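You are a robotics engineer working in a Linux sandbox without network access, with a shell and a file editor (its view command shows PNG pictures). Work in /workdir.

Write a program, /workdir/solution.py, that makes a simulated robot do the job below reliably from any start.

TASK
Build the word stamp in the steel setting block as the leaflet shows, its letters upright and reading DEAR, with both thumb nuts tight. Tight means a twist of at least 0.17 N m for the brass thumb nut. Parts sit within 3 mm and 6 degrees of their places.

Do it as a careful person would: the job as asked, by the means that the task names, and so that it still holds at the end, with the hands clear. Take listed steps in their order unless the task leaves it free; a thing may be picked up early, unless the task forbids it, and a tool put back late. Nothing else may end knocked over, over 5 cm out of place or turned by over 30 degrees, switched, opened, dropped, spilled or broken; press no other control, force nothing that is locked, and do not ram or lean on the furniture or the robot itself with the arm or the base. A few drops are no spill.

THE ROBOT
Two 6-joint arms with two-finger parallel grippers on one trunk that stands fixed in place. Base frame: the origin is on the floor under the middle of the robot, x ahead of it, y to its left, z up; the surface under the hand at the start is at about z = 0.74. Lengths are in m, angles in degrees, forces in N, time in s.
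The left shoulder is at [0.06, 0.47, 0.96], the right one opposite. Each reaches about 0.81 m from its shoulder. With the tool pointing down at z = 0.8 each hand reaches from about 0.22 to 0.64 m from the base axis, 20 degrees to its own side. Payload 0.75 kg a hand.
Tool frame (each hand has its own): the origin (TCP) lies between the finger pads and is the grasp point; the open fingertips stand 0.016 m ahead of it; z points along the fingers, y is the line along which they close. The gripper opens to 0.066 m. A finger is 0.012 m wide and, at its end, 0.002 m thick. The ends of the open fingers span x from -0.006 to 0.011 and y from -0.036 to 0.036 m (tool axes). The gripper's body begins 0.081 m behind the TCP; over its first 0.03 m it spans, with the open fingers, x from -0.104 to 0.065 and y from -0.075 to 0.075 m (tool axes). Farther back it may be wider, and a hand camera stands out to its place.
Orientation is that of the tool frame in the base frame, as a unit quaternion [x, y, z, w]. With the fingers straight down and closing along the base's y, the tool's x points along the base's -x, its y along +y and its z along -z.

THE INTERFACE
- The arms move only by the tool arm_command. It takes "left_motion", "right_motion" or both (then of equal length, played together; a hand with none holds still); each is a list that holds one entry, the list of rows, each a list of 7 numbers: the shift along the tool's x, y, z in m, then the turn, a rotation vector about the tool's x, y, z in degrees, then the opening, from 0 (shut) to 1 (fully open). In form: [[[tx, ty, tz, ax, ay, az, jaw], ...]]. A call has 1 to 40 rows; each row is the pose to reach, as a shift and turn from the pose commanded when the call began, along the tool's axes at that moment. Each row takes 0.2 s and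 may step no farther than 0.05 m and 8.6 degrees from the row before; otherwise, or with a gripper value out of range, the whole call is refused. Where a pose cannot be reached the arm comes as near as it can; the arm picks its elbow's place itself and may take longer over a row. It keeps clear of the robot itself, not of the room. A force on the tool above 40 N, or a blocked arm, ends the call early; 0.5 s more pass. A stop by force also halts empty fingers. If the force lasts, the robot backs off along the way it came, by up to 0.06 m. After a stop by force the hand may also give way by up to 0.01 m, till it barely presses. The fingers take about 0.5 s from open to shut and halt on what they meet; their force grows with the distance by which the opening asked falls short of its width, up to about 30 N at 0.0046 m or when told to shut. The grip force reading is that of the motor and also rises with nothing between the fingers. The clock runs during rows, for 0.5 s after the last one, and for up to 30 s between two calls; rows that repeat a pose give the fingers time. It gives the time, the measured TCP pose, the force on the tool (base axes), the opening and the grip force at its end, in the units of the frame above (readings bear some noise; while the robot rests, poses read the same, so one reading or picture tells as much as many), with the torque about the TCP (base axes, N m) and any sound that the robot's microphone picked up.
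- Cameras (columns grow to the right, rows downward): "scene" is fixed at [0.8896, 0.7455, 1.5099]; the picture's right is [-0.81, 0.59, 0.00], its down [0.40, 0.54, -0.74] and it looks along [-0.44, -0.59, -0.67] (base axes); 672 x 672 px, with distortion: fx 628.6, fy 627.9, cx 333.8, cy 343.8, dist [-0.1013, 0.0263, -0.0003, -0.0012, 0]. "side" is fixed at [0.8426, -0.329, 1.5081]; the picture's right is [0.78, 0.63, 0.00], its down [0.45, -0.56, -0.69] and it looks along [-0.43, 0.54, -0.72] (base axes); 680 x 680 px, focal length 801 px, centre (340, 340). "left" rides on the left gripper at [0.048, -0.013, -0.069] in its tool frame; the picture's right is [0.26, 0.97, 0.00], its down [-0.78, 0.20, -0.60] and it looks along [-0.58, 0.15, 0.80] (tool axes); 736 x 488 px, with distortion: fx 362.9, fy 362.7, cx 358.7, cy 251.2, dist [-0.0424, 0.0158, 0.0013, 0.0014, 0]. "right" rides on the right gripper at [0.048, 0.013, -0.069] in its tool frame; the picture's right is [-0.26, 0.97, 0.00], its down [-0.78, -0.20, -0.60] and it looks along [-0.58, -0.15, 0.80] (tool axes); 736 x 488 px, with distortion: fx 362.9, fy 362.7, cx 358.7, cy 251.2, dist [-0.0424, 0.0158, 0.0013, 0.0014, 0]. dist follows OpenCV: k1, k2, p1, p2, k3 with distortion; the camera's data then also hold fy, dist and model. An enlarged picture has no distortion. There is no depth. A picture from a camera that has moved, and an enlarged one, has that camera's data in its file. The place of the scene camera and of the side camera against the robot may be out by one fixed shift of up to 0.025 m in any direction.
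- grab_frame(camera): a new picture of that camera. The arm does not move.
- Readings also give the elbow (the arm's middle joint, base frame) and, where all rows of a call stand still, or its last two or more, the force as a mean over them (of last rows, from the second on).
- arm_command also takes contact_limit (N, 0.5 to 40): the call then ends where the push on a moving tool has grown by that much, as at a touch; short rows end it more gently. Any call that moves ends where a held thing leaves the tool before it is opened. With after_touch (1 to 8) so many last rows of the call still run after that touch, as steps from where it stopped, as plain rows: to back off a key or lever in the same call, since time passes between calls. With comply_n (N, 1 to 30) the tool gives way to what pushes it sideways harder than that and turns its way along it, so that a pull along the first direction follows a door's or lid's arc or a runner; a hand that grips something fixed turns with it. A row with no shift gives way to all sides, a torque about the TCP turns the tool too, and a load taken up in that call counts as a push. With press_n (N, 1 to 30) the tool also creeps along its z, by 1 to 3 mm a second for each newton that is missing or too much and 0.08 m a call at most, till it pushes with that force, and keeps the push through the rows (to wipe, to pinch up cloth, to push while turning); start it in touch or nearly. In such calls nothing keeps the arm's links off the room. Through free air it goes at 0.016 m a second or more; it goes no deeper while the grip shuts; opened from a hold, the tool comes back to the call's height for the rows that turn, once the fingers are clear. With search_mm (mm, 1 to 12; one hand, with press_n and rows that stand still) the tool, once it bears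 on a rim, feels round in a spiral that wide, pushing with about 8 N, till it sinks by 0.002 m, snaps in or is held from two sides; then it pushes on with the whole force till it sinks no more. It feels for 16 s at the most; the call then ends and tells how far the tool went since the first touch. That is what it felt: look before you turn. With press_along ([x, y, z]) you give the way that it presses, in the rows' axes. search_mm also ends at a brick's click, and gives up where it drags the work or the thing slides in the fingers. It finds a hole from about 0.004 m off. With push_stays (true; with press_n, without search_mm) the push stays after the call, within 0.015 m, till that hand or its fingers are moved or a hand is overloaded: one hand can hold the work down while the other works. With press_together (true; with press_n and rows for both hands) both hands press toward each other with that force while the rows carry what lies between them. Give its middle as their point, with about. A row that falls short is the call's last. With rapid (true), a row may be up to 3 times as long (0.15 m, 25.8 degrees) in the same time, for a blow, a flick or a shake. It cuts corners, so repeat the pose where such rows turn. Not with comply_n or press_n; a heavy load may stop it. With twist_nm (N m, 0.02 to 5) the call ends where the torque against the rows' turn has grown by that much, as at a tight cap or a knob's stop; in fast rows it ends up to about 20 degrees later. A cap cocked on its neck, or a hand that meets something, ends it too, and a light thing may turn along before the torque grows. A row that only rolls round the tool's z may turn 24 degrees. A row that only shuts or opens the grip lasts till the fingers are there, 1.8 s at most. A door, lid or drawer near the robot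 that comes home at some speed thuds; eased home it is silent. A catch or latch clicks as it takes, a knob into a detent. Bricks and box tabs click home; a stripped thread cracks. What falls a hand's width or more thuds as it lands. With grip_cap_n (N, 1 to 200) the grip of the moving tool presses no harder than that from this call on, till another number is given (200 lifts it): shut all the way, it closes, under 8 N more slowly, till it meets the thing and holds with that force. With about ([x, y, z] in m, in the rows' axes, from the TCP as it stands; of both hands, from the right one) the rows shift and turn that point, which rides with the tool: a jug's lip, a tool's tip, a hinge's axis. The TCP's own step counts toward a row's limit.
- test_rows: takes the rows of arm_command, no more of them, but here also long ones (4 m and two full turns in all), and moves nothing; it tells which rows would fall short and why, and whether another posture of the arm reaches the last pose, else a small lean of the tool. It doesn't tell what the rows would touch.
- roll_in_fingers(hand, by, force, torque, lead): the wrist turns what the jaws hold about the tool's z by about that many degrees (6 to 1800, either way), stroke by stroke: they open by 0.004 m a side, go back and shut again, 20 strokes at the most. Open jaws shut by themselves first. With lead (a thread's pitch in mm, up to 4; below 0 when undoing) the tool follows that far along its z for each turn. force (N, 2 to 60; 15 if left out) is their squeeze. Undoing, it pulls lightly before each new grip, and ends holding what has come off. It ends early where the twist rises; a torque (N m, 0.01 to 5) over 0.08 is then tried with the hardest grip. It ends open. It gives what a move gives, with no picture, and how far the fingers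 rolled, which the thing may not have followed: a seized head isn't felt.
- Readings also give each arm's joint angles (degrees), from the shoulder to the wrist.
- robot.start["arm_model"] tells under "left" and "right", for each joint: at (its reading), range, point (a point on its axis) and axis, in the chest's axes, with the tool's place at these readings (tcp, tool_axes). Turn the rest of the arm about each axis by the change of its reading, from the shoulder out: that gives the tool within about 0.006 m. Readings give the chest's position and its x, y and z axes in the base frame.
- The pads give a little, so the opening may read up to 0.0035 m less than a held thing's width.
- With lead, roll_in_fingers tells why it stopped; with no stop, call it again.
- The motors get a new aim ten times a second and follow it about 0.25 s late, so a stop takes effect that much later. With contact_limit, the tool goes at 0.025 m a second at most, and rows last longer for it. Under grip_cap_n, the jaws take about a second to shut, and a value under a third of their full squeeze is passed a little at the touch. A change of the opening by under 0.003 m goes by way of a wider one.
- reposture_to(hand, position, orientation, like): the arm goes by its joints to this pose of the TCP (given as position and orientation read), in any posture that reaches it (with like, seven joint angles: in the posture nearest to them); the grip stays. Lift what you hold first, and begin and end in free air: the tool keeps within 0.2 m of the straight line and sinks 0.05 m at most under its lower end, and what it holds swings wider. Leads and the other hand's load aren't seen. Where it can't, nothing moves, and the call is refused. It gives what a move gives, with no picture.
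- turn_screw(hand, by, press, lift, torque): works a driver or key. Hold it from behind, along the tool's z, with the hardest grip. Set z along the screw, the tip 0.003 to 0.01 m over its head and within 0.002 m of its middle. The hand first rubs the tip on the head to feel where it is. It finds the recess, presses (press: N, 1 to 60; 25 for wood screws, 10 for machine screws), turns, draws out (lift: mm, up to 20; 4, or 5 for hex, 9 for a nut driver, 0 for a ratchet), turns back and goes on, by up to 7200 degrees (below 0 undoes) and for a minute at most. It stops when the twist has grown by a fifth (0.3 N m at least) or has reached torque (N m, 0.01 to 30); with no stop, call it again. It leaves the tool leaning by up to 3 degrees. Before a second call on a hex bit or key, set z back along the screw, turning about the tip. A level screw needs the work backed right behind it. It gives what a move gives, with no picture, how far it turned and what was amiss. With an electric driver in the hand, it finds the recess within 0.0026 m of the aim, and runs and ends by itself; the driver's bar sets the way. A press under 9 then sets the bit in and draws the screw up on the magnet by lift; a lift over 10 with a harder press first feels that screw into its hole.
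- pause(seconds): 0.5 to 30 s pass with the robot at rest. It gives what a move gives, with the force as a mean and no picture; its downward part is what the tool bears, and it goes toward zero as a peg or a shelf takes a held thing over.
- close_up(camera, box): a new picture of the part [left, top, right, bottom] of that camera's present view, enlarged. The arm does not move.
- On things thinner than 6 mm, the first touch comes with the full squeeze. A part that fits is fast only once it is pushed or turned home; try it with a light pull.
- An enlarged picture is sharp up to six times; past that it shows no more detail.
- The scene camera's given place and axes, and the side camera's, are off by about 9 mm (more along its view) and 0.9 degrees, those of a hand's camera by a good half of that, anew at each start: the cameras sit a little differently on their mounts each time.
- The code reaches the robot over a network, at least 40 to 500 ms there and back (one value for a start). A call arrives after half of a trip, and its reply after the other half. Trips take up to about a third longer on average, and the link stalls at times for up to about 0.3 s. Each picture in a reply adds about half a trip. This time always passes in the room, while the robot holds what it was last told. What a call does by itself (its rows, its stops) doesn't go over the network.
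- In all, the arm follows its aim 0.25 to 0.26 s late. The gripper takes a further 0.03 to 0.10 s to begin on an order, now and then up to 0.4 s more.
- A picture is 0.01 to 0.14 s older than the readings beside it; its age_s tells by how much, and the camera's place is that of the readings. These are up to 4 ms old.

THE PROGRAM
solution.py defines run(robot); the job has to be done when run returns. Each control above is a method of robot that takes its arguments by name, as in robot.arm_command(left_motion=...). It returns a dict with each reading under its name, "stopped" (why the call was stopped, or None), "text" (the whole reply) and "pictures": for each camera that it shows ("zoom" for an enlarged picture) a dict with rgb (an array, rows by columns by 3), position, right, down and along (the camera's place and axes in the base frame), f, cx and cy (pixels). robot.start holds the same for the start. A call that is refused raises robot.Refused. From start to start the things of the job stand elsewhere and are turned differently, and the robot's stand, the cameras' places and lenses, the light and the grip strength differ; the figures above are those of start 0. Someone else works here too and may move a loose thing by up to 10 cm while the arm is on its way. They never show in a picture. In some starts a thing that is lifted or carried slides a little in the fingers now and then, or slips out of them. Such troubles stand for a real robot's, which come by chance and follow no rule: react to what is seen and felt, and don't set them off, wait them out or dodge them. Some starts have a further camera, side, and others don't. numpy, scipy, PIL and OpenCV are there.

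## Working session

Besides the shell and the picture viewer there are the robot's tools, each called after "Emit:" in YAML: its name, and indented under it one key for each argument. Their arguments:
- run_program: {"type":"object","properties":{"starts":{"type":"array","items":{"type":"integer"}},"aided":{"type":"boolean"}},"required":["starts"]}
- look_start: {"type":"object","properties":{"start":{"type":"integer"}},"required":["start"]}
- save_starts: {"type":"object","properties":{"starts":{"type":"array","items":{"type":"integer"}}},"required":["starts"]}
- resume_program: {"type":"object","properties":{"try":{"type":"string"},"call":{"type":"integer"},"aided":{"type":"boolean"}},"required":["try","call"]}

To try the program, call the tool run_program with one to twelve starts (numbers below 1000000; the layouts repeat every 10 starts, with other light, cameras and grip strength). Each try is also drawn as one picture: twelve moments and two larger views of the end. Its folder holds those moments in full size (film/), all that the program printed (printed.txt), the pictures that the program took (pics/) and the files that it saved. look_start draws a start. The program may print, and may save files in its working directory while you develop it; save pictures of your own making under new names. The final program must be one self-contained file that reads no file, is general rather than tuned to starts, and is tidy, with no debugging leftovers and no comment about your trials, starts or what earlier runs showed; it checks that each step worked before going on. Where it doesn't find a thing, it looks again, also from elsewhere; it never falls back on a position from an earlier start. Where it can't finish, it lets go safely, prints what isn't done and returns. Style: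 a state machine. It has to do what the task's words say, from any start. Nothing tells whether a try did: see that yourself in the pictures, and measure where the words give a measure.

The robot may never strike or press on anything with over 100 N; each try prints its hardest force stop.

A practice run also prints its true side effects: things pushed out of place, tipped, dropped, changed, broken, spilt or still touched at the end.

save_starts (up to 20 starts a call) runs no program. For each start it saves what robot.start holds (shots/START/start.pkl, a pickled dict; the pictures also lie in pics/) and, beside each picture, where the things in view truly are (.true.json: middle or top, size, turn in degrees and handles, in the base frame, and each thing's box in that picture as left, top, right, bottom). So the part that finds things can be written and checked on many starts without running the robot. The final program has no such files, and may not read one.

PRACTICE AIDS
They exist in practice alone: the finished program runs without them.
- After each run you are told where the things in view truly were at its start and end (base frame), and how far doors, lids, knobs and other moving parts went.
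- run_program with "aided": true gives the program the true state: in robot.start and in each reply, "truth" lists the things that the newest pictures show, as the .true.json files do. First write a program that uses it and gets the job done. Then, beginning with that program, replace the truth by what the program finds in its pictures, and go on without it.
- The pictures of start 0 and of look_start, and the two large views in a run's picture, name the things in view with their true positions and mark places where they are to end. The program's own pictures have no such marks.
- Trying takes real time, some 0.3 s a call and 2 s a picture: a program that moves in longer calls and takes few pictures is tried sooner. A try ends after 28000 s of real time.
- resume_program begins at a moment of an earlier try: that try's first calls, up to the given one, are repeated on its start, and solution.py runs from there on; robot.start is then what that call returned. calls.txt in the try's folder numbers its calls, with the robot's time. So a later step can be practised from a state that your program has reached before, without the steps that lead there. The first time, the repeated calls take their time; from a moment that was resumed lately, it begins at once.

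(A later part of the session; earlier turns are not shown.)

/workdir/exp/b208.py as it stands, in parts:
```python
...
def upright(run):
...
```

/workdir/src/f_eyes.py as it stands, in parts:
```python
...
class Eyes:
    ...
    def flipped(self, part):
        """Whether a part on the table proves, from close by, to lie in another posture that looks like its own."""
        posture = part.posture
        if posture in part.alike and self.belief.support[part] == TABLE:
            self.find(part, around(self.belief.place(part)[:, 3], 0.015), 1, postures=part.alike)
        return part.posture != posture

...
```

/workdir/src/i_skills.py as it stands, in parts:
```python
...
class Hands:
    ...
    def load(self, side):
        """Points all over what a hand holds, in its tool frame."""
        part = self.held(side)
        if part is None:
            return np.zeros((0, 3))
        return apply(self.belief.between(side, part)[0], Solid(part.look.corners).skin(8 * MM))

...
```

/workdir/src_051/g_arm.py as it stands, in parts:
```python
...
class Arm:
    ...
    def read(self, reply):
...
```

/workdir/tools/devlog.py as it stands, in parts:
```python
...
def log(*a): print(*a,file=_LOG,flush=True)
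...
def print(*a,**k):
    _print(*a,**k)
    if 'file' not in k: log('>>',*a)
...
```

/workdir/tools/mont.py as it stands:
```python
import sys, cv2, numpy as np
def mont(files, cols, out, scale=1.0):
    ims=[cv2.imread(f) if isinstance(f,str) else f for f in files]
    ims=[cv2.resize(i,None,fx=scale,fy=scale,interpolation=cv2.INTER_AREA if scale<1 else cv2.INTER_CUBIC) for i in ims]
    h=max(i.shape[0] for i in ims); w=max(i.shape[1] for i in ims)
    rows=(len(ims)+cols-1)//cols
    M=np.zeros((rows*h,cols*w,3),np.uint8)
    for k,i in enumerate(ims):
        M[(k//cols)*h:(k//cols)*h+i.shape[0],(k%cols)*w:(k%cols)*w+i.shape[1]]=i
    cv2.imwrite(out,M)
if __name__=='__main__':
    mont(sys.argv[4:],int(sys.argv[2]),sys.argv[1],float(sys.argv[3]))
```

```bash
cd /workdir && sed -n 300,400p runs/053_start203/log.txt | cut -c1-220; echo -------; sed -n 170,300p runs/053_start207/log.txt | cut -c1-220
```

```text
  look v145 right
     find second nut True posture 2 0.85,0.84 table [361.6  -38.16   0.    -0.    -0.    -0.  ]
   #146 t338 r arm_ xyz [292.5 -31.8 857.8] F [0.28 1.25 1.8 ] w 66.0 g 0 
  look v147 right
     find second nut True posture 2 0.79,0.78 table [361.6  -38.1    0.     0.    -0.01   0.01]
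     examined second nut True 2
>>   -> posture 2 [361.6  -38.1  739.34   0.    -0.01   0.01]
>> START with posture 2
>>   belief falsified
== CHOOSE second nut at 147 cpu 47
      sits second nut False table [361.6  -38.1    0.     0.    -0.01   0.01]
  move second nut right hold [  -3.29   -1.9    20.77 -150.      1.07] -> table [360.   0.   0.   0.   0.   0.]
== PICK second nut at 147 cpu 48
   #148 t346 r arm_ xyz [343.8 -34.8 827.9] F [-2.8 -4.8  1.5] w 66.0 g 0 
   #149 t350 r arm_ xyz [359.5 -35.4 817.9] F [-2.85 -4.28  0.82] w 66.0 g 0 
  look v150 right
     sight second nut ok 0.56,0.53/1.00 moved [ 0.77  0.2  -0.07 -0.05  0.04 -0.02]
      -> second nut on table [362.   -38.04  -0.09  -0.     0.    -0.05] chi 10
   #151 t353 r arm_ xyz [360.6 -36.4 777.7] F [0.89 1.21 2.03] w 37.2 g 0 
  look v152 right
     sight second nut ok 0.56,0.49/1.00 moved [ 0.46  0.58 -0.12 -0.02  0.07 -0.03]
      -> second nut on table [362.17 -37.9   -0.13  -0.01   0.01  -0.01] chi 10
     find second nut True posture 2 0.85,0.81 table [362.02 -37.94  -0.08  -0.02   0.03   0.12]
>>   FLIPPED to 2
   #153 t356 r arm_ xyz [360.4 -36.5 824.4] F [ 0.24  0.   -2.87] w 37.2 g 0 
   #154 t357 r arm_ xyz [360.2 -36.4 826. ] F [ 0.04 -0.5  -2.85] w 65.9 g 0 
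   #155 t358 r repo xyz [360.3 -36.3 826.2] F [ 0.1 -0.5 -0.2] w 65.9 g 0 
== CHOOSE second nut at 155 cpu 49
      sits second nut False table [362.02 -37.94  -0.08  -0.02   0.03   0.12]
  move second nut right hold [ -0.   -11.02  16.26 -90.    35.  ] -> table [367.28   0.    11.93 -58.86 -58.86  75.34]
== PICK second nut at 155 cpu 50
   #156 t366 r arm_ xyz [356.1 -42.6 811.4] F [ 4.9  4.6 -1.7] w 65.9 g 0 
   #157 t373 r arm_ xyz [350.9 -46.8 803.7] F [ 3.58  3.66 -2.48] w 65.9 g 0 
  look v158 right
     sight second nut ok 0.73,0.71/0.93 moved [-0.43 -0.09 -0.1  -0.01 -0.04  0.11]
      -> second nut on table [361.9  -37.96  -0.08  -0.02   0.03   0.27] chi 5
   #159 t376 r arm_ xyz [351.6 -49.2 765.6] F [-2.19 -2.23  1.83] w 37.1 g 0 
  look v160 right
     sight second nut ok 0.84,0.83/0.94 moved [-0.17 -0.15  0.01 -0.05 -0.07  0.23]
      -> second nut on table [361.9  -37.99  -0.08  -0.02   0.02   0.43] chi 1
     find second nut True 0.70,0.69 table [361.9  -38.01  -0.08  -0.01   0.02   0.22]
>>   FLIPPED to 0
   #161 t379 r arm_ xyz [353.4 -48.2 814.3] F [ 0.99  1.38 -3.26] w 37.1 g 0 
   #162 t380 r arm_ xyz [352.8 -48.  814.5] F [ 1.01  1.3  -2.9 ] w 65.8 g 0 
   #163 t381 r repo xyz [353.4 -47.8 814.9] F [0.9 0.2 0.5] w 65.8 g 0 
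== CHOOSE second nut at 163 cpu 52
      sits second nut False table [361.9  -38.01  -0.08  -0.01   0.02   0.22]
  move second nut right hold [ 3.29  1.9  20.77 30.    1.07] -> table [360.   0.   0.   0.   0.   0.]
== PICK second nut at 163 cpu 52
   #164 t389 r arm_ xyz [366.5 -31.3 815.6] F [-3.75 -5.72  0.57] w 65.8 g 0 
  look v165 right
     sight second nut ok 0.66,0.65/1.00 moved [-0.8  -0.16 -0.03  0.   -0.01  0.01]
      -> second nut on table [361.74 -38.02  -0.13  -0.01   0.02   0.26] chi 16
   #166 t392 r arm_ xyz [365.  -30.6 777.9] F [1.04 1.39 1.61] w 37.2 g 0 
  look v167 right
     sight second nut ok 0.44,0.37/1.00 moved [-0.85 -0.33 -0.01  0.05  0.02 -0.12]
      surprise second nut 25
     find second nut False
!! TROUBLE the second nut is not where it was
>> PICK the second nut is not where it was
== RECOVER second nut at 167 cpu 54
   #168 t394 r arm_ xyz [364.7 -31.2 776.4] F [0.52 0.87 1.69] w 48.9 g 0 
   #169 t396 r arm_ xyz [364.6 -30.7 821.2] F [-0.04  0.23 -3.01] w 48.9 g 0 
   #170 t397 r arm_ xyz [365.1 -31.  823. ] F [-0.13 -0.46 -2.91] w 66.0 g 0 
   #171 t398 r repo xyz [365.2 -30.6 823.2] F [-0.5  0.  -0.1] w 66.0 g 0 
== SURVEY second nut at 171 cpu 54
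   #172 t402 r arm_ xyz [252.3 -30.2 925.2] F [ 2.81  6.31 -0.86] w 66.0 g 0 
  look v173 right
     find second nut True posture 2 0.87,0.86 table [361.62 -38.1    0.    -0.    -0.    -0.  ]
   #174 t409 r arm_ xyz [291.3 -31.8 856.2] F [-1.62 -3.46  1.  ] w 66.0 g 0 
  look v175 right
     find second nut True posture 2 0.86,0.84 table [361.63 -38.07   0.     0.    -0.01   0.01]
     examined second nut True 2
== CHOOSE second nut at 175 cpu 59
      sits second nut False table [361.63 -38.07   0.     0.    -0.01   0.01]
  move second nut right hold [  9.54  -5.51  16.26 -30.    35.  ] -> table [367.28   0.    11.93 -19.87 -74.15  25.43]
== PICK second nut at 175 cpu 60
   #176 t415 r arm_ xyz [366.8 -47.  801.4] F [-5.41 -5.42  1.36] w 66.0 g 0 
  look v177 right
     sight second nut ok 0.59,0.56/0.93 moved [ 0.06  0.06 -0.08 -0.01 -0.01 -0.01]
      -> second nut on table [361.64 -38.02  -0.01   0.    -0.01  -0.01] chi 1
   #178 t417 r arm_ xyz [367.  -46.9 760.4] F [-3.15 -3.19  1.55] w 37.0 g 0 
  look v179 right
     sight second nut ok 0.83,0.79/0.94 moved [-0.12  0.03 -0.18 -0.02 -0.06 -0.01]
      -> second nut on table [361.63 -38.    -0.02  -0.    -0.01  -0.02] chi 1
     find second nut False posture 2
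   #180 t420 r arm_ xyz [366.1 -47.2 746.9] F [-4.03 -4.03  1.93] w 37.0 g 0 
      off right [ 0.35  0.74 -5.11] [0.2  0.07 0.07]
      trim [ 0.21 -0.77 -0.55]
   #181 t421 r arm_ xyz [369.1 -44.8 746.9] F [-5.4 -4.9  2.2] w 37.0 g 0 
      off right [-2.69 -1.49 -5.06] [-0.42  0.9   0.11]
      trim [ 0.23  0.25 -0.13]
   #182 t422 r arm_ xyz [368.7 -44.7 746.7] F [-4.9 -5.1  0.7] w 37.0 g 0 
      off right [-2.29 -1.61 -4.93] [-0.43  0.67 -0.06]
      off right [-2.29 -1.61 -4.93] [-0.43  0.67 -0.06]
   #183 t424 r arm_ xyz [368.6 -44.5 746.7] F [-1.22 -1.66  1.29] w 37.0 g 0 
      off right [-2.26 -1.82 -4.98] [-0.54  0.56  0.1 ]
   #184 t425 r arm_ xyz [368.7 -44.3 745.6] F [-1.59 -1.64  1.92] w 37.0 g 0 
      off right [-2.38 -2.03 -3.85] [-0.6   0.7   0.16]
   #185 t427 r arm_ xyz [368.2 -45.1 742.9] F [-2.35 -2.45  1.57] w 37.0 g 0 
      off right [-1.88 -1.31 -1.17] [-0.25  0.33  0.39]
-------
   #83 t241 r arm_ xyz [ 200.9 -127.2  858.3] F [0.27 0.65 1.84] w 66.0 g 0 
  look v084 right
      surprise second nut 39
     find second nut True posture 2 0.80,0.79 table [ 279.25 -120.88    0.      0.     -0.     -0.  ]
     examined second nut True 2
>>   -> posture 2 [ 279.25 -120.88  739.29    0.     -0.     -0.  ]
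>> START with posture 2
>>   belief falsified
== CHOOSE second nut at 84 cpu 39
      sits second nut False table [ 279.25 -120.88    0.      0.     -0.     -0.  ]
  move second nut right hold [  3.29  -1.9   20.77 -30.     1.07] -> frame [-54.    0.   37.6   0.    0.  135. ]
== PICK second nut at 84 cpu 39
   #85 t247 r arm_ xyz [ 279.8 -129.1  818.7] F [-2.17 -3.54  1.06] w 66.0 g 0 
  look v086 right
     sight second nut ok 0.71,0.66/1.00 moved [-0.67  0.39  0.03  0.   -0.04 -0.02]
      -> second nut on table [ 279.   -120.71    0.01    0.     -0.01   -0.03] chi 4
   #87 t250 r arm_ xyz [ 279.7 -129.1  780.8] F [0.63 0.69 1.74] w 36.9 g 0 
  look v088 right
     sight second nut ok 0.52,0.49/1.00 moved [-0.33  0.34 -0.27 -0.04 -0.05 -0.04]
      -> second nut on table [ 278.9  -120.69    0.01   -0.     -0.01   -0.06] chi 3
      surprise second nut 25
     find second nut True posture 2 0.89,0.89 table [ 279.59 -121.38    0.      0.     -0.     -0.  ]
>>   FLIPPED to 2
   #89 t254 r arm_ xyz [ 278.3 -128.3  830.5] F [-0.47  0.08 -3.1 ] w 36.9 g 0 
   #90 t255 r arm_ xyz [ 278.  -128.3  831.1] F [-0.02  0.11 -2.96] w 65.9 g 0 
   #91 t256 r repo xyz [ 278.1 -128.   831.3] F [-1.1 -1.1 -0.6] w 65.9 g 0 
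== CHOOSE second nut at 91 cpu 41
      sits second nut False table [ 279.59 -121.38    0.      0.     -0.     -0.  ]
  move second nut right hold [11.02 -0.   16.26 -0.   35.  ] -> table [280.    27.28  11.93  58.86 -58.86  75.34]
== PICK second nut at 91 cpu 43
   #92 t263 r arm_ xyz [ 290.5 -123.8  817.8] F [-4.01 -3.89  0.93] w 65.9 g 0 
  look v093 right
     sight second nut ok 0.73,0.72/0.93 moved [-0.66  0.26 -0.07 -0.   -0.02  0.  ]
      -> second nut on table [ 279.29 -121.27    0.02   -0.     -0.01   -0.  ] chi 3
   #94 t266 r arm_ xyz [ 288.2 -123.   779.2] F [-2.48 -3.12  1.3 ] w 36.9 g 0 
  look v095 right
     sight second nut ok 0.86,0.84/0.94 moved [-0.24  0.13 -0.14  0.05 -0.1   0.04]
      -> second nut on table [ 279.24 -121.26    0.02    0.     -0.01    0.01] chi 1
     find second nut True 0.78,0.73 table [ 279.24 -121.24    0.02    0.     -0.02   -0.03]
>>   FLIPPED to 0
   #96 t270 r arm_ xyz [ 287.3 -122.8  827.1] F [ 0.32  0.08 -2.81] w 36.9 g 0 
   #97 t271 r arm_ xyz [ 288.  -122.9  828. ] F [ 1.31  1.25 -2.89] w 66.0 g 0 
   #98 t272 r repo xyz [ 288.2 -122.7  828.1] F [0.2 0.2 0.4] w 66.0 g 0 
== CHOOSE second nut at 98 cpu 45
      sits second nut False table [ 279.24 -121.24    0.02    0.     -0.02   -0.03]
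  move second nut right hold [  -3.29   -1.9    20.77 -150.      1.07] -> frame [-54.    0.   37.6  -0.   -0.  -90. ]
== PICK second nut at 98 cpu 45
   #99 t280 r arm_ xyz [ 277.1 -127.9  820.9] F [ 3.5  4.3 -1.2] w 66.0 g 0 
   #100 t284 r arm_ xyz [ 273.  -129.1  819.3] F [ 2.94  4.34 -2.  ] w 66.0 g 0 
  look v101 right
     sight second nut ok 0.66,0.65/1.00 moved [ 1.1   0.86 -0.03 -0.02  0.03 -0.02]
      -> second nut on table [ 279.37 -121.23    0.01   -0.     -0.01   -0.09] chi 5
   #102 t288 r arm_ xyz [ 274.9 -129.   779.6] F [0.5  0.98 1.57] w 36.7 g 0 
  look v103 right
     sight second nut NO 0.45,0.40/1.00 moved [ 0.71  0.3  -0.5   0.03  0.06  0.03]
     find second nut False
!! TROUBLE the second nut is not where it was
>> PICK the second nut is not where it was
== RECOVER second nut at 103 cpu 47
   #104 t290 r arm_ xyz [ 275.1 -130.   777.9] F [0.58 1.02 1.79] w 48.6 g 0 
   #105 t293 r arm_ xyz [ 274.9 -129.1  826.7] F [ 0.12  0.09 -2.67] w 48.6 g 0 
   #106 t294 r arm_ xyz [ 274.5 -129.   827.1] F [ 0.11  0.12 -2.86] w 66.0 g 0 
   #107 t295 r repo xyz [ 275.  -129.1  827.4] F [-1.3 -1.5 -0.4] w 66.0 g 0 
== SURVEY second nut at 107 cpu 47
   #108 t303 r arm_ xyz [ 189.8 -127.5  903.2] F [ 1.4  3.6 -1.5] w 66.0 g 0 
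   #109 t307 r arm_ xyz [ 162.7 -126.1  929.6] F [ 0.55  1.47 -2.64] w 66.0 g 0 
  look v110 right
     find second nut True posture 2 0.87,0.84 table [ 278.96 -121.17    0.     -0.     -0.     -0.  ]
   #111 t314 r arm_ xyz [ 202.9 -127.8  858.1] F [0.23 0.31 1.78] w 66.0 g 0 
  look v112 right
     find second nut True posture 2 0.83,0.83 table [ 279.   -121.1     0.      0.     -0.01    0.01]
     examined second nut True 2
== CHOOSE second nut at 112 cpu 51
      sits second nut False table [ 279.   -121.1     0.      0.     -0.01    0.01]
  move second nut right hold [11.02 -0.   16.26 -0.   35.  ] -> table [280.    27.28  11.93  58.86 -58.86  75.34]
== PICK second nut at 112 cpu 53
   #113 t321 r arm_ xyz [ 290.1 -124.   818.2] F [-3.78 -3.71  1.37] w 66.0 g 0 
  look v114 right
     sight second nut ok 0.76,0.74/0.93 moved [-0.17 -0.02 -0.1  -0.01 -0.03 -0.01]
      -> second nut on table [ 278.9  -121.15    0.01    0.     -0.01   -0.  ] chi 0
   #115 t324 r arm_ xyz [ 289.2 -124.4  778.9] F [-3.04 -3.26  1.85] w 36.8 g 0 
  look v116 right
     sight second nut ok 0.89,0.88/0.94 moved [-0.02 -0.11  0.1   0.01 -0.09 -0.02]
      -> second nut on table [ 278.9  -121.16    0.01    0.     -0.02   -0.01] chi 1
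     find second nut True 0.80,0.77 table [ 278.89 -121.15    0.01    0.     -0.02   -0.05]
>>   FLIPPED to 0
   #117 t327 r arm_ xyz [ 288.5 -123.8  827.1] F [ 0.1  -0.13 -2.84] w 36.8 g 0 
   #118 t329 r arm_ xyz [ 288.7 -123.5  827.6] F [ 1.24  1.25 -2.71] w 66.1 g 0 
   #119 t330 r repo xyz [ 288.7 -123.2  827.8] F [ 0.3 -0.6  0.1] w 66.1 g 0 
== CHOOSE second nut at 119 cpu 54
      sits second nut False table [ 278.89 -121.15    0.01    0.     -0.02   -0.05]
  move second nut right hold [ -3.29   1.9   20.77 150.     1.07] -> frame [-54.    0.   37.6   0.    0.  -45. ]
== PICK second nut at 119 cpu 54
   #120 t339 r arm_ xyz [ 273.1 -125.9  819.5] F [ 2.96  4.21 -1.85] w 66.1 g 0 
  look v121 right
     sight second nut NO 0.46,0.40/1.00 moved [ 0.74 -0.47  0.04 -0.01  0.02 -0.  ]
     find second nut False
!! TROUBLE the second nut is not where it was
>> PICK the second nut is not where it was
== RECOVER second nut at 121 cpu 55
   #122 t342 r arm_ xyz [ 273.  -126.1  819.7] F [ 2.89  4.08 -1.71] w 66.1 g 0 
   #123 t344 r arm_ xyz [ 272.  -125.2  868.6] F [ 0.59 -0.07 -2.81] w 66.1 g 0 
   #124 t345 r arm_ xyz [ 272.1 -124.9  869.1] F [ 0.17  0.17 -3.03] w 66.1 g 0 
   #125 t346 r repo xyz [ 272.8 -124.5  869.4] F [-0.5  0.9 -0.5] w 66.1 g 0 
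== SURVEY second nut at 125 cpu 55
   #126 t355 r arm_ xyz [ 160.5 -126.9  928.5] F [ 1.5   3.97 -1.01] w 66.1 g 0 
  look v127 right
     find second nut True posture 2 0.86,0.84 table [ 278.9  -121.27    0.     -0.     -0.     -0.  ]
   #128 t362 r arm_ xyz [ 204.3 -127.8  859. ] F [-0.04  0.66  1.81] w 66.1 g 0 
  look v129 right
     find second nut True posture 2 0.83,0.83 table [ 278.93 -121.17    0.      0.     -0.01    0.01]
     examined second nut True 2
== CHOOSE second nut at 129 cpu 60
      sits second nut False table [ 278.93 -121.17    0.      0.     -0.01    0.01]
  move second nut right hold [11.02 -0.   16.26 -0.   35.  ] -> table [280.    27.28  11.93  58.86 -58.86  75.34]
== PICK second nut at 129 cpu 61
   #130 t369 r arm_ xyz [ 290.  -122.7  818.7] F [-3.5  -3.41  1.17] w 66.1 g 0 
  look v131 right
     sight second nut ok 0.75,0.72/0.93 moved [-0.15  0.03 -0.08 -0.03 -0.03 -0.02]
      -> second nut on table [ 278.88 -121.17    0.01   -0.     -0.01   -0.01] chi 0
   #132 t372 r arm_ xyz [ 290.6 -122.6  779.9] F [-1.29 -0.98  1.52] w 36.8 g 0 
  look v133 right
     sight second nut ok 0.88,0.87/0.94 moved [ 0.01 -0.18 -0.04  0.05 -0.07  0.04]
      -> second nut on table [ 278.87 -121.19    0.01    0.     -0.01    0.02] chi 1
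     find second nut True posture 2 0.88,0.87 table [ 278.87 -121.2     0.01    0.01   -0.02    0.05]
   #134 t375 r arm_ xyz [ 289.7 -124.   764.8] F [-2.8  -2.33  1.93] w 36.8 g 0 
      off right [ 0.07  0.55 -5.85] [-0.15  0.14 -0.04]
      trim [ 0.22 -0.82 -0.47]
   #135 t377 r arm_ xyz [ 292.8 -121.5  762.6] F [-3.7 -3.6  1.3] w 36.8 g 0 
      off right [-2.99 -2.03 -3.66] [-0.73  0.75 -0.35]
      trim [0.15 0.49 0.52]
```

```bash
cd /workdir && cat tools/dev.py | head -80; cat exp/e208.py; cat exp/b208.py; sed -n 195,240p src/i_skills.py
```

```text
import sys,json,pickle,glob,time,os
sys.path.insert(0,'/workdir/tools')
from mont import mont
for f in sorted(glob.glob('/workdir/src/[a-z]_*.py')): exec(compile(open(f).read(),f,'exec'))
np.set_printoptions(precision=2,suppress=True,linewidth=170)
def loadpic(base):
    d=json.load(open(base+'.json')); d['rgb']=cv2.imread(base+'.png')[:,:,::-1]; return Picture(d)
def loadpk(f):
    d=pickle.load(open(f,'rb')); return Picture(d['pic']),d['r']
def truepose(x,y,yaw,z=0.74): return shift(x,y,z)@turn('z',yaw)
def draw(pic,items,scale=1,others=(),img=None):
    im=cv2.resize(pic.rgb[:,:,::-1].astype(np.uint8),None,fx=scale,fy=scale,interpolation=cv2.INTER_CUBIC) if img is None else img
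    im=np.ascontiguousarray(im)
    for shape,place in items:
        e=Edges(pic,shape,place,others,3,piece_px=7)
        if not e.count: continue
        g,w=e.match(np.zeros(e.count),1.0)
        for p,ww in zip(e.origin,w):
            cv2.circle(im,tuple(int(round(v*16)) for v in (p+.5)*scale-.5),16,(0,255,0) if ww>0.15 else (255,0,255),-1,cv2.LINE_AA,4)
    return im
def overlay(eyes,scale=1):
    B=eyes.belief; im=draw(eyes.picture,[(eyes.fingers,B.between(eyes.camera,eyes.side)[0])],scale)
    for p in eyes.parts:
        if B.knows(p): im=draw(eyes.picture,[(p.look.shape,B.between(eyes.camera,p)[0])],scale,eyes.screens(B,[p]),im)
    return im
def P6(v): return pose_of(np.r_[np.array(v[:3])*MM,np.radians(v[3:6])])
def S6(T): return step_of(T)*[1e3,1e3,1e3,57.296,57.296,57.296]
def toolof(r,side): return pose(Rotation.from_quat(r[side+'_orientation']).as_matrix(),r[side+'_position'])
NAMES={'steel setting block':0,'letter frame':1,'red stamp handle':2,'letter block':3,'brass thumb nut':7,'stamp leaflet':9}
def layout(s):
    """true poses of the parts of a layout, in make_parts order"""
    best={}
    for st in (s%10,s%10+10):
        for f in sorted(glob.glob(f'/workdir/shots/{st}/pics/*.true.json')):
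            T=json.load(open(f))['things']
            for n,i in NAMES.items():
                L=[truepose(*t['centre'][:2],t['yaw']) for t in T if t['name']==n]
                if len(L)>len(best.get(i,[])): best[i]=L
    return [t for i in sorted(best) for t in best[i]]
def errors(eyes,truth):
    out=[]
    for i,p in enumerate(eyes.parts):
        if not eyes.belief.knows(p): out.append('--'); continue
        if i>=len(truth): out.append('(%.3f,%.3f,%.0f)'%(*eyes.belief.place(p)[:2,3],yaw_of(eyes.belief.place(p)))); continue
        T=eyes.belief.place(p); c=[truth[7],truth[8]] if i in(7,8) else [truth[i]]
        t=min(c,key=lambda t:np.linalg.norm((t-T)[:3,3])); d=(T-t)[:3,3]*1e3
        out.append('%.1f,%.1f,%.0f'%(d[0],d[1],wrap(yaw_of(T)-yaw_of(t),p.look.period)))
    return ' | '.join(out)
PARTS=make_parts()
def restore(run,n):
    """Eyes as they were just after look n of a run (before tracking)"""
    d=pickle.load(open(f'{run}/v{n:03d}.pkl','rb')); ix=lambda k:PARTS[k] if isinstance(k,int) else k
    E=Eyes(PARTS); B=E.belief; B.x,B.cov,B.joints=d['x'],d['cov'],d['joints']
    B.support={ix(k):ix(v) for k,v in d['support'].items()}; B.base={ix(k):v for k,v in d['base'].items()}
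    f=sorted((x for x in glob.glob(f'{run}/pics/*.json') if '/000_' not in x and 'true' not in x),key=lambda x:int(os.path.basename(x).split('_')[0]))[looks(run).index(n)]
    E.show(d['side'],loadpic(f[:-5]),B.joints[d['side']],d['opening']); E.bare=np.unpackbits(d['bare'])[:E.bare.size].reshape(E.bare.shape)>0
    [p.assume(k) for p,k in zip(PARTS,d.get('postures',[0]*10))]
    E.truth=d['truth']; return E
def looks(run): return sorted(int(os.path.basename(f)[1:-4]) for f in glob.glob(run+'/v*.pkl'))
def load_state(run,name):
    """(eyes, dump) at the start of a state"""
    d=pickle.load(open(f'{run}/{name}.pkl','rb')); ix=lambda k:PARTS[k] if isinstance(k,int) else k
    E=Eyes(PARTS); B=E.belief; B.x,B.cov,B.joints=d['x'],d['cov'],d['joints']
    B.support={ix(k):ix(v) for k,v in d['support'].items()}; B.base={ix(k):v for k,v in d['base'].items()}
    E.bare=np.unpackbits(d['bare'])[:E.bare.size].reshape(E.bare.shape)>0
    [p.assume(k) for p,k in zip(PARTS,d.get('postures',[0]*10))]
    return E,d
exec(open('/workdir/exp/b208.py').read().rsplit("if __name__",1)[0])
def ranks(E,nut,r=0.015):
    at=E.belief.place(nut)[:,3]; keep=nut.posture; out=[]
    for k in range(3):
        nut.assume(k); out.append(max([f[0] for f in E.fits(nut,around(at,r),1,0.0,ON_TABLE)],default=0))
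    nut.assume(keep); return out
def inv_rows():
    for n in (457,459,461,463,484,486,488,490,511,513,517,524,526,528,530,550,552,554,556,576,578,580,582,594,596,599,601,620,622,624,626,647,649,651,653,675,677,679,681):
        E,d=load_state('runs/051_start198','s470_CHOOSE'); B=E.belief; nut=PARTS[8]
        for p in PARTS[:8]: B.forget(p)
        p=loadpic('runs/052_start208/pics/%d_left'%n); t=p.given@inv(B.base['left','mount'])
        E.show('left',p,joints_for(1,t),0.037 if t[2,3]<.79 else .066); B.forget(nut); nut.assume(2)
        B.x[B.slot[TABLE]][2]-=.001
        keep=nut.look.paint; nut.look.paint=lambda c,w:True
        ok=E.find(nut,((.29,.40),(-.04,.06)),1); nut.look.paint=keep
        if not ok: print(n,'not found'); continue
        print(n,np.array(both(E,nut)),np.array(ranks(E,nut)))
def up_rows(run):
    rows=[]
    for n in looks(run):
        d=pickle.load(open(f'{run}/v{n:03d}.pkl','rb'))
        if not any(d['support'].get(i)==TABLE for i in (7,8)): continue
        E=restore(run,n)
        for nut in PARTS[7:9]:
            B=E.belief
            if B.support.get(nut)==TABLE and not nut.posture:
                pl=B.between(E.camera,nut)[0]
                if np.linalg.norm(pl[:3,3])<.24 and E.in_view(nut) and E.track(nut,STANDING): rows.append([int(run[-3:]),n]+both(E,nut)+ranks(E,nut))
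    return rows
if __name__=='__main__':
    if sys.argv[1]=='i': inv_rows()
    else:
        rows=sum(map(up_rows,sorted(glob.glob('runs/051_*'))),[])
        np.save('view/upright.npy',rows); R=np.array(rows); print(len(R))
        print(R[np.argsort(R[:,4]-R[:,6])][:12]); print(R[np.argsort(R[:,8]-R[:,9:].max(axis=1))][:20])
exec(open('/workdir/tools/dev.py').read())
from multiprocessing import Pool
def both(E,nut):
    out=[]; B=E.belief; keep=nut.posture
    place,cov=B.expect(E.camera,nut); cov=cov+spread((4,4,.1),(.1,.1,1))+spread(.2,.2); others=E.screens(B,[nut])
    for k in (0,2):
        sh=nut.postures[k][0].shape
        s=Sight(E.picture,sh,place,cov,hunt(E.picture,sh,place,cov,others),others)
        out+=[s.score,s.weakest]
    eye=inv(place)[:3,3]
    return [np.linalg.norm(eye)*1e3,angle_between(eye,UP)]+out
def inverted():
    E,d=load_state('runs/051_start198','s470_CHOOSE'); nut=PARTS[8]; rows=[]
    for n in (457,459,461,463,484,486,488,490,511,513,517,524,526,528,530,550,552,554,556,576,578,580,582,594,596,599,601,620,622,624,626,647,649,651,653,675,677,679,681):
        E,d=load_state('runs/051_start198','s470_CHOOSE'); B=E.belief
        for p in PARTS[:8]: B.forget(p)
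        p=loadpic('runs/052_start208/pics/%d_left'%n); t=p.given@inv(B.base['left','mount'])
        E.show('left',p,joints_for(1,t),0.037 if t[2,3]<.79 else .066); B.forget(nut); nut.assume(2)
        keep=nut.look.paint; nut.look.paint=lambda c,w:True
        ok=E.find(nut,((.29,.40),(-.04,.06)),1); nut.look.paint=keep
        if not ok: print(n,'not found'); continue
        B=E.belief; r=both(E,nut); paint=E.painted(nut.look,B.between(E.camera,nut)[0],E.screens(B,[nut]))
        B.forget(nut); f=E.find(nut,((.29,.40),(-.04,.06)),1,any_posture=True)
        print(n,np.array(r),'paint',paint,'find',f,nut.posture)
def upright(run):
    rows=[]
    for n in looks(run):
        d=pickle.load(open(f'{run}/v{n:03d}.pkl','rb'))
        if not any(d['support'].get(i)==TABLE for i in (7,8)): continue
        E=restore(run,n)
        for nut in PARTS[7:9]:
            B=E.belief
            if B.support.get(nut)==TABLE and not nut.posture:
                pl=B.between(E.camera,nut)[0]
                if np.linalg.norm(pl[:3,3])<.24 and E.in_view(nut) and E.track(nut,STANDING): rows.append([int(run[-3:]),n]+both(E,nut))
    return rows
if __name__=='__main__':
    if sys.argv[1]=='i': inverted()
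    else:
        with Pool(6) as P: rows=sum(P.map(upright,sorted(glob.glob('runs/051_*'))),[])
        np.save('view/upright.npy',rows); R=np.array(rows); print(len(R))
        R=R[np.argsort(R[:,4]-R[:,6])]; print(R[:30])
        """Lowers key to goal, or beyond it, till it meets something; tells how far over goal it ends."""
        for _ in range(30):
            height = -self.offset(key, goal)[0][2]
            if height + beyond < 0.8 * MM or self.arms[side].push > TOUCH:
                break
            straight = height < straight_from
            self.check(side, self.arms[side].sink(min(height + beyond, (3.0 if straight else 1.8) * MM), straight))
        return height

    # ---- pick and place

    def reach(self, move):
        """Brings the open fingers round the part; False if it has moved so that a new plan is needed."""
        part, side, hold, arm = move.part, move.side, move.hold, self.arms[move.side]
        self.travel(side, raised(self.belief.place(part) @ hold.tool, 0.06))
        if not self.sight_anew(side, part):
            return False
        self.eyes.map_table()
        arm.jaw = min(hold.width + 2 * PICK_GAP, FULL_OPENING)
        self.go(side, *(raised(self.belief.place(part) @ hold.tool, height) for height in (0.045, 0.02)))
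        if not self.sight_anew(side, part) or self.eyes.flipped(part):
            self.withdraw(side)
            return False
        goal = self.belief.place(part) @ hold.tool
        self.go(side, raised(goal, 0.006))
        self.centre(side, side, goal, 0.9 * MM)
        self.lower(side, side, goal, 0, beyond=-1.2 * MM)
        if np.abs(self.offset(side, goal)[0]).max() > 4.5 * MM:
            raise Trouble(f'the fingers do not get down to the {part}')
        return True

    def pinch(self, move):
        arm = self.arms[move.side]
        arm.grip(0)
        if not -4.5 * MM < arm.opening - move.hold.width < 2 * MM:
            raise Trouble(f'the fingers closed to {arm.opening / MM:.1f} mm on the {move.part}')

    def grasp(self, move):
        """Closes the fingers on the part, which from then on goes with the hand."""
        try:
            self.pinch(move)
        except Trouble:
            self.lose(move.part)
            raise
        slid = step_of(self.belief.between(move.side, move.part)[0] @ move.hold.tool) * (1, 0, 1, 0, 1, 0)
        place = pose_of(slid) @ inv(move.hold.tool)
```

```bash
cd /workdir && ls runs | tail -50 | tr '\n' ' '; fl=""; for s in 202 203 204 205 206 207 208 209 210 211; do for v in $(grep RIGHTED runs/053_start$s/printed.txt | awk '{print $NF}'); do fl="$fl runs/053_start$s/$v.jpg"; done; done; echo $fl; python tools/mont.py view/053_righted.png 5 0.5 $fl; df -h /workdir | tail -1
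```

```text
047_start171 047_start177 048_start178 048_start180 048_start181 048_start182 048_start183 048_start184 048_start185 048_start186 048_start187 048_start189 048_start190 048_start192 049_start181 050_start181 051_start188 051_start189 051_start191 051_start193 051_start194 051_start195 051_start196 051_start197 051_start198 051_start199 051_start200 051_start201 052_start202 052_start203 052_start204 052_start205 052_start206 052_start207 052_start208 052_start209 052_start210 052_start211 052_start212 052_start213 053_start202 053_start203 053_start204 053_start205 053_start206 053_start207 053_start208 053_start209 053_start210 053_start211 runs/053_start202/v093.jpg runs/053_start202/v233.jpg runs/053_start203/v088.jpg runs/053_start203/v243.jpg runs/053_start204/v141.jpg runs/053_start204/v225.jpg runs/053_start205/v168.jpg runs/053_start205/v316.jpg runs/053_start206/v108.jpg runs/053_start206/v269.jpg runs/053_start207/v202.jpg runs/053_start208/v155.jpg runs/053_start208/v248.jpg runs/053_start209/v144.jpg runs/053_start209/v286.jpg runs/053_start210/v177.jpg runs/053_start211/v167.jpg runs/053_start211/v310.jpg
/dev/vda        252G  7.5G   74G  10% /
```

View /workdir/view/053_righted.png

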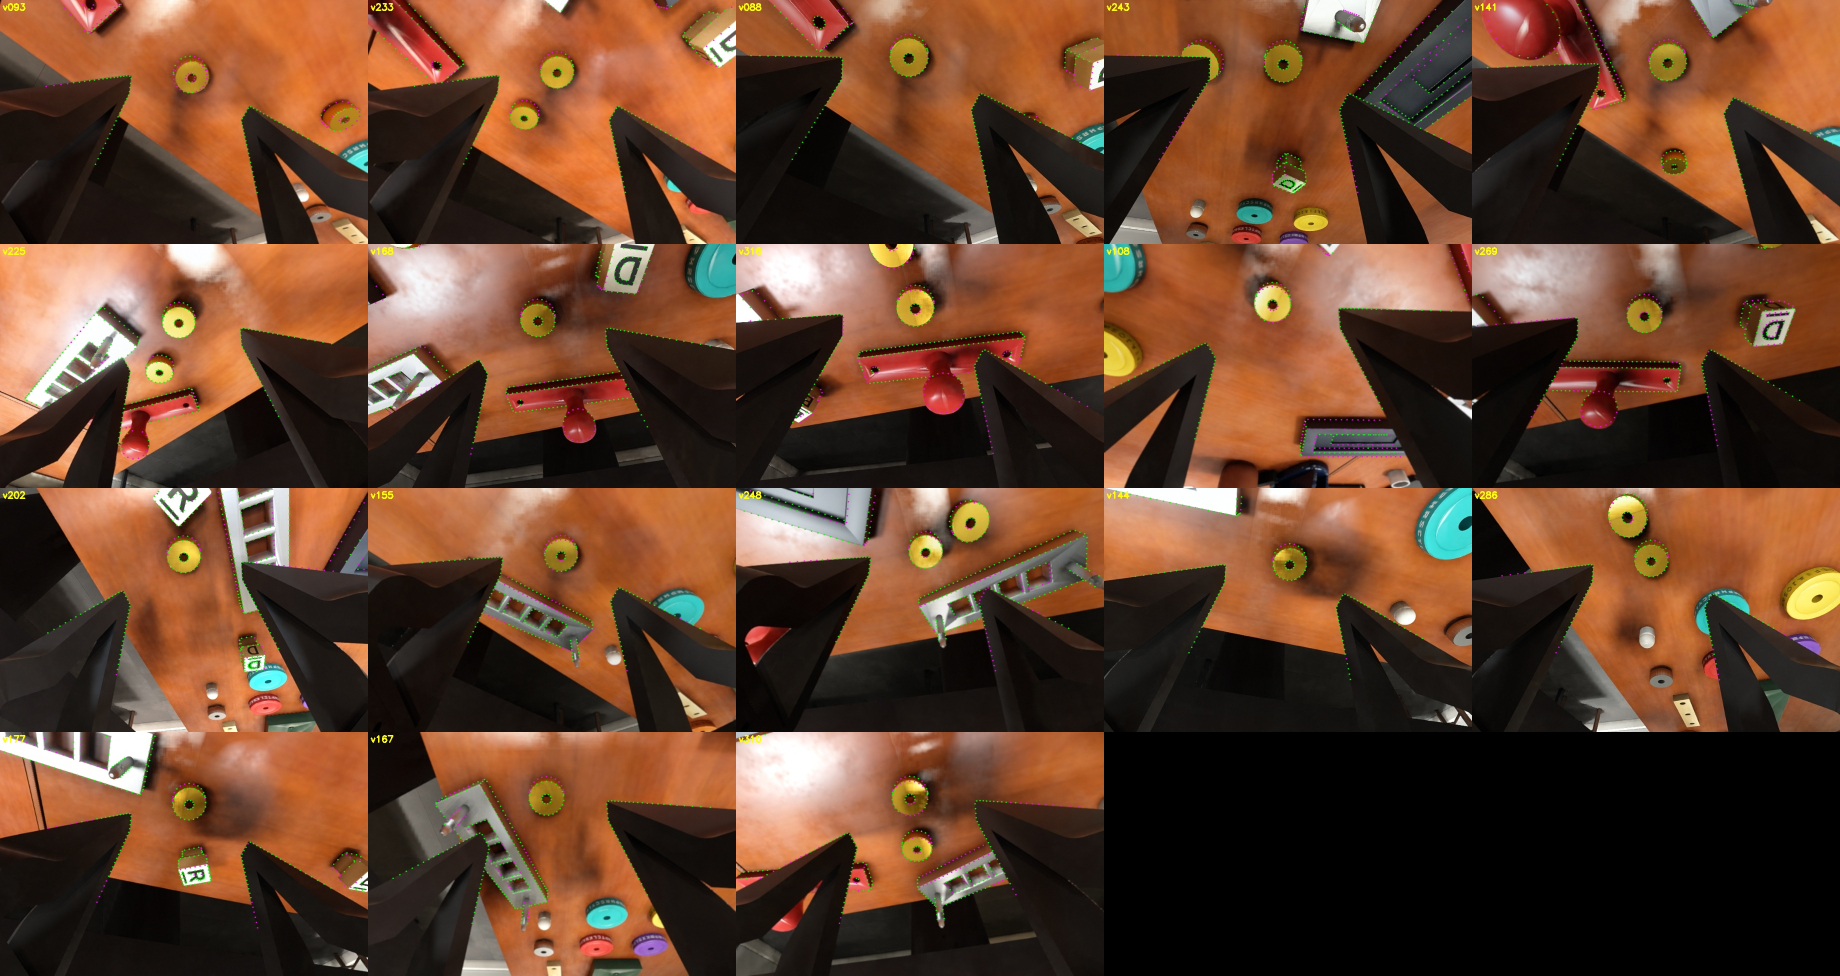

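```bash
cd /workdir && cat > exp/g053.py <<'EOF'
# scores of the believed posture at the close look before each flipped() call
import re,glob
for run in sorted(glob.glob('runs/053_start*')):
    L=open(run+'/log.txt').read().split('\n')
    for i,l in enumerate(L):
        if l.startswith('     find') and 'nut' in l and i>2:
            prev=[x for x in L[i-3:i] if 'sight' in x and 'nut ok' in x]
            if prev and '-> ' in ' '.join(L[i-2:i]):
                print(run[-3:],prev[-1].split()[4],'|',l.strip()[:50],'|',L[i+1].strip()[:20] if 'FLIP' in L[i+1] else '')
EOF
python exp/g053.py; python -c "
import numpy as np
R=np.load('view/upright.npy'); print(R.shape); np.set_printoptions(precision=2,suppress=True,linewidth=170)
c=R[R[:,2]<125]; print(len(c), np.percentile(c[:,4],[0,5,25,50,100]), np.percentile(c[:,6],[0,50,75,95,100]))"
```

```text
202 0.86,0.86/0.92 | find first nut False | 
202 0.82,0.81/1.00 | find first nut True 0.82,0.81 table [319.89  -8.68 | 
202 0.85,0.82/0.98 | find second nut True 0.79,0.75 table [ 388.56 -126 | 
202 0.82,0.82/0.94 | find second nut False posture 2 | 
202 0.82,0.82/1.00 | find second nut True 0.82,0.82 table [368.18   0.9 | 
203 0.81,0.80/0.98 | find first nut True 0.83,0.83 table [353.31 -67.35 | 
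203 0.80,0.77/1.00 | find first nut True 0.80,0.77 table [319.43 -11.14 | 
203 0.93,0.91/0.92 | find second nut True 0.93,0.91 table [ 348.88 -130 | 
203 0.56,0.49/1.00 | find second nut True posture 2 0.85,0.81 table [36 | >>   FLIPPED to 2
203 0.84,0.83/0.94 | find second nut True 0.70,0.69 table [361.9  -38.0 | >>   FLIPPED to 0
203 0.83,0.79/0.94 | find second nut False posture 2 | 
203 0.89,0.86/1.00 | find second nut True 0.89,0.86 table [372.05   2.6 | 
204 0.79,0.70/0.91 | find first nut False | 
204 0.68,0.63/0.94 | find first nut False posture 2 | 
204 0.77,0.75/1.00 | find first nut True 0.77,0.75 table [340.59 -28.68 | 
204 0.87,0.81/0.89 | find second nut False | 
204 0.81,0.78/1.00 | find second nut True 0.83,0.81 table [360.72 -74.2 | 
205 0.94,0.92/0.89 | find first nut False | 
205 0.78,0.78/0.92 | find first nut True posture 2 0.78,0.78 table [459 | 
205 0.82,0.82/1.00 | find first nut True 0.82,0.82 table [381.16 -22.12 | 
205 0.78,0.77/1.00 | find second nut True 0.85,0.83 table [455.1   33.8 | 
205 0.77,0.76/1.00 | find second nut True posture 2 0.76,0.74 table [30 | 
205 0.86,0.85/1.00 | find second nut True 0.86,0.85 table [345.12 -25.2 | 
206 0.68,0.68/1.00 | find first nut True 0.67,0.66 table [369.42 -21.77 | 
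206 0.72,0.71/1.00 | find first nut True 0.72,0.71 table [ 373.81  -88. | 
206 0.73,0.70/0.89 | find second nut True 0.73,0.70 table [ 319.18 -156 | 
206 0.75,0.74/0.92 | find second nut True posture 2 0.75,0.74 table [42 | 
206 0.76,0.72/1.00 | find second nut True 0.78,0.75 table [341.48  -4.5 | 
207 0.81,0.75/0.96 | find second nut True 0.81,0.75 table [295.11 -90.7 | 
207 0.52,0.49/1.00 | find second nut True posture 2 0.89,0.89 table [ 2 | >>   FLIPPED to 2
207 0.86,0.84/0.94 | find second nut True 0.78,0.73 table [ 279.24 -121 | >>   FLIPPED to 0
207 0.89,0.88/0.94 | find second nut True 0.80,0.77 table [ 278.89 -121 | >>   FLIPPED to 0
207 0.88,0.87/0.94 | find second nut True posture 2 0.88,0.87 table [ 2 | 
207 0.76,0.76/1.00 | find second nut True 0.76,0.75 table [326.44 -14.0 | 
208 0.95,0.94/0.91 | find first nut False | 
208 0.83,0.78/0.94 | find first nut False posture 2 | 
208 0.83,0.80/1.00 | find first nut True 0.83,0.80 table [354.69  16.88 | 
208 0.81,0.81/1.00 | find second nut True 0.81,0.81 table [519.61  -0.6 | 
208 0.88,0.85/1.00 | find second nut True 0.85,0.83 table [342.88  49.7 | 
209 0.98,0.96/0.89 | find first nut False | 
209 0.85,0.82/0.92 | find first nut True posture 2 0.85,0.82 table [300 | 
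209 0.82,0.81/1.00 | find first nut True 0.82,0.81 table [328.68  -2.25 | 
209 0.96,0.95/0.88 | find second nut True 0.96,0.95 table [484.17  14.3 | 
209 0.83,0.80/0.92 | find second nut True posture 2 0.83,0.80 table [30 | 
209 0.82,0.75/1.00 | find second nut True 0.84,0.79 table [335.91 -34.3 | 
210 0.93,0.93/0.92 | find first nut False | 
210 0.75,0.69/1.00 | find second nut True 0.75,0.69 table [ 443.1  -137 | 
210 0.85,0.85/0.94 | find second nut False posture 2 | 
210 0.82,0.78/1.00 | find second nut True 0.80,0.76 table [348.86  -1.0 | 
211 0.94,0.93/0.96 | find first nut True 0.94,0.93 table [372.77 217.75 | 
211 0.73,0.65/0.92 | find first nut False posture 2 | 
211 0.70,0.68/1.00 | find first nut True 0.72,0.70 table [321.17  -6.22 | 
211 0.96,0.94/0.92 | find second nut False | 
211 0.67,0.64/0.92 | find second nut True posture 2 0.75,0.74 table [48 | >>   FLIPPED to 2
211 0.67,0.66/0.92 | find second nut True posture 2 0.67,0.66 table [48 | 
211 0.67,0.62/1.00 | find second nut True 0.70,0.67 table [363.3  -12.1 | 
(187, 11)
34 [0.65 0.68 0.79 0.82 0.91] [0.26 0.36 0.39 0.48 0.49]
```

```bash
cd /workdir && grep -n "class Sight" -A48 src/b_vision.py; cat tools/ed.py; grep -n "find\b" tools/devlog.py
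```

```text
150:class Sight:
151-    """The pose of a shape in a picture, fitted to its edges from start under a prior (place, cov).
152-
153-    extent is the length of its visible edges and score the share of them that were found; weakest is that share
154-    among the edges along it or among those across it, whichever is less. The picture alone asks for the move d
155-    from self.place that makes d'.info.d / 2 - pull.d smallest.
156-    """
157-
158-    def __init__(self, picture, shape, place, cov, start, others):
159-        self.place, self.score, self.weakest = start, 0.0, 0.0
160-        firmness = np.linalg.inv(cov)
161-        for reach, sigma in ((9, 3.5), (6, 2.0), (4, 1.0), (3, 0.8)):
162-            edges = Edges(picture, shape, self.place, others, reach)
163-            if edges.count < 8:
164-                return
165-            rates, now = edges.rates(self.place)
166-            off, move = step_of(inv(place) @ self.place), np.zeros(6)
167-            for _ in range(5):
168-                gap, weight = edges.match(now + rates @ move, sigma)
169-                self.info = rates.T @ (rates * weight[:, None]) * 3
170-                ask = rates.T @ (weight * gap) * 3 - firmness @ (off + move)
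171-                move += np.linalg.solve(self.info + firmness, ask)
172-            self.place = self.place @ pose_of(move)
173-        self.pull = firmness @ (off + move)
174-        found, across = (np.abs(gap) < 1.2) & (weight > 0.1), unit(rates[:, :2]) ** 2
175-        self.score, self.extent = found.mean(), edges.extent
176-        self.weakest = ((found @ across + 3 * self.score) / (across.sum(axis=0) + 3)).min()
177-
178-
179-def level_grid(picture, table, xs, ys, level):
180-    """A grid at this level over the plane table: its points (camera frame), their pixels and which of them show."""
181-    grid = apply(table, np.dstack([*np.meshgrid(xs, ys), np.full((len(ys), len(xs)), level)]))
182-    pixels = picture.pixels(grid)
183-    return grid, pixels, picture.inside(pixels) & (grid[..., 2] > 0.4 * np.linalg.norm(grid, axis=2))
184-
185-
186-def peaks(response, least, apart):
187-    """The rows and columns of the peaks over least, the highest first and so many cells apart."""
188-    while response.max() > least:
189-        row, column = np.unravel_index(response.argmax(), response.shape)
190-        yield row, column
191-        cv2.circle(response, (int(column), int(row)), int(apart), 0, -1)
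192-
193-
194-def scan_edges(picture, look, table, bounds, others, keep):
195-    """Likely poses (camera frame) of a part that stands on the plane table, within bounds of it.
196-
197-    The picture is laid flat at the height of the part's face, and the face's edges are tried there.
198-    """
def sub(f,a,b):
    f='/workdir/src/'+f if '/' not in f else f
    s=open(f).read(); assert s.count(a)==1,(f,s.count(a),a); open(f,'w').write(s.replace(a,b))
def cut(f,a,b,new):
    """replace from the start of a to the start of b"""
    f='/workdir/src/'+f if '/' not in f else f
    s=open(f).read(); i=s.index(a); j=s.index(b,i) if b else len(s); open(f,'w').write(s[:i]+new+s[j:])
74:_wrap(Eyes,'find',lambda s,r,p,*a,**k:log('     find',p,r,*(['posture %d'%p.posture] if p.posture else []),*(['%.2f,%.2f'%(_L['l'].score,_L['l'].weakest),_rel(s,p)] if r else [])))
```

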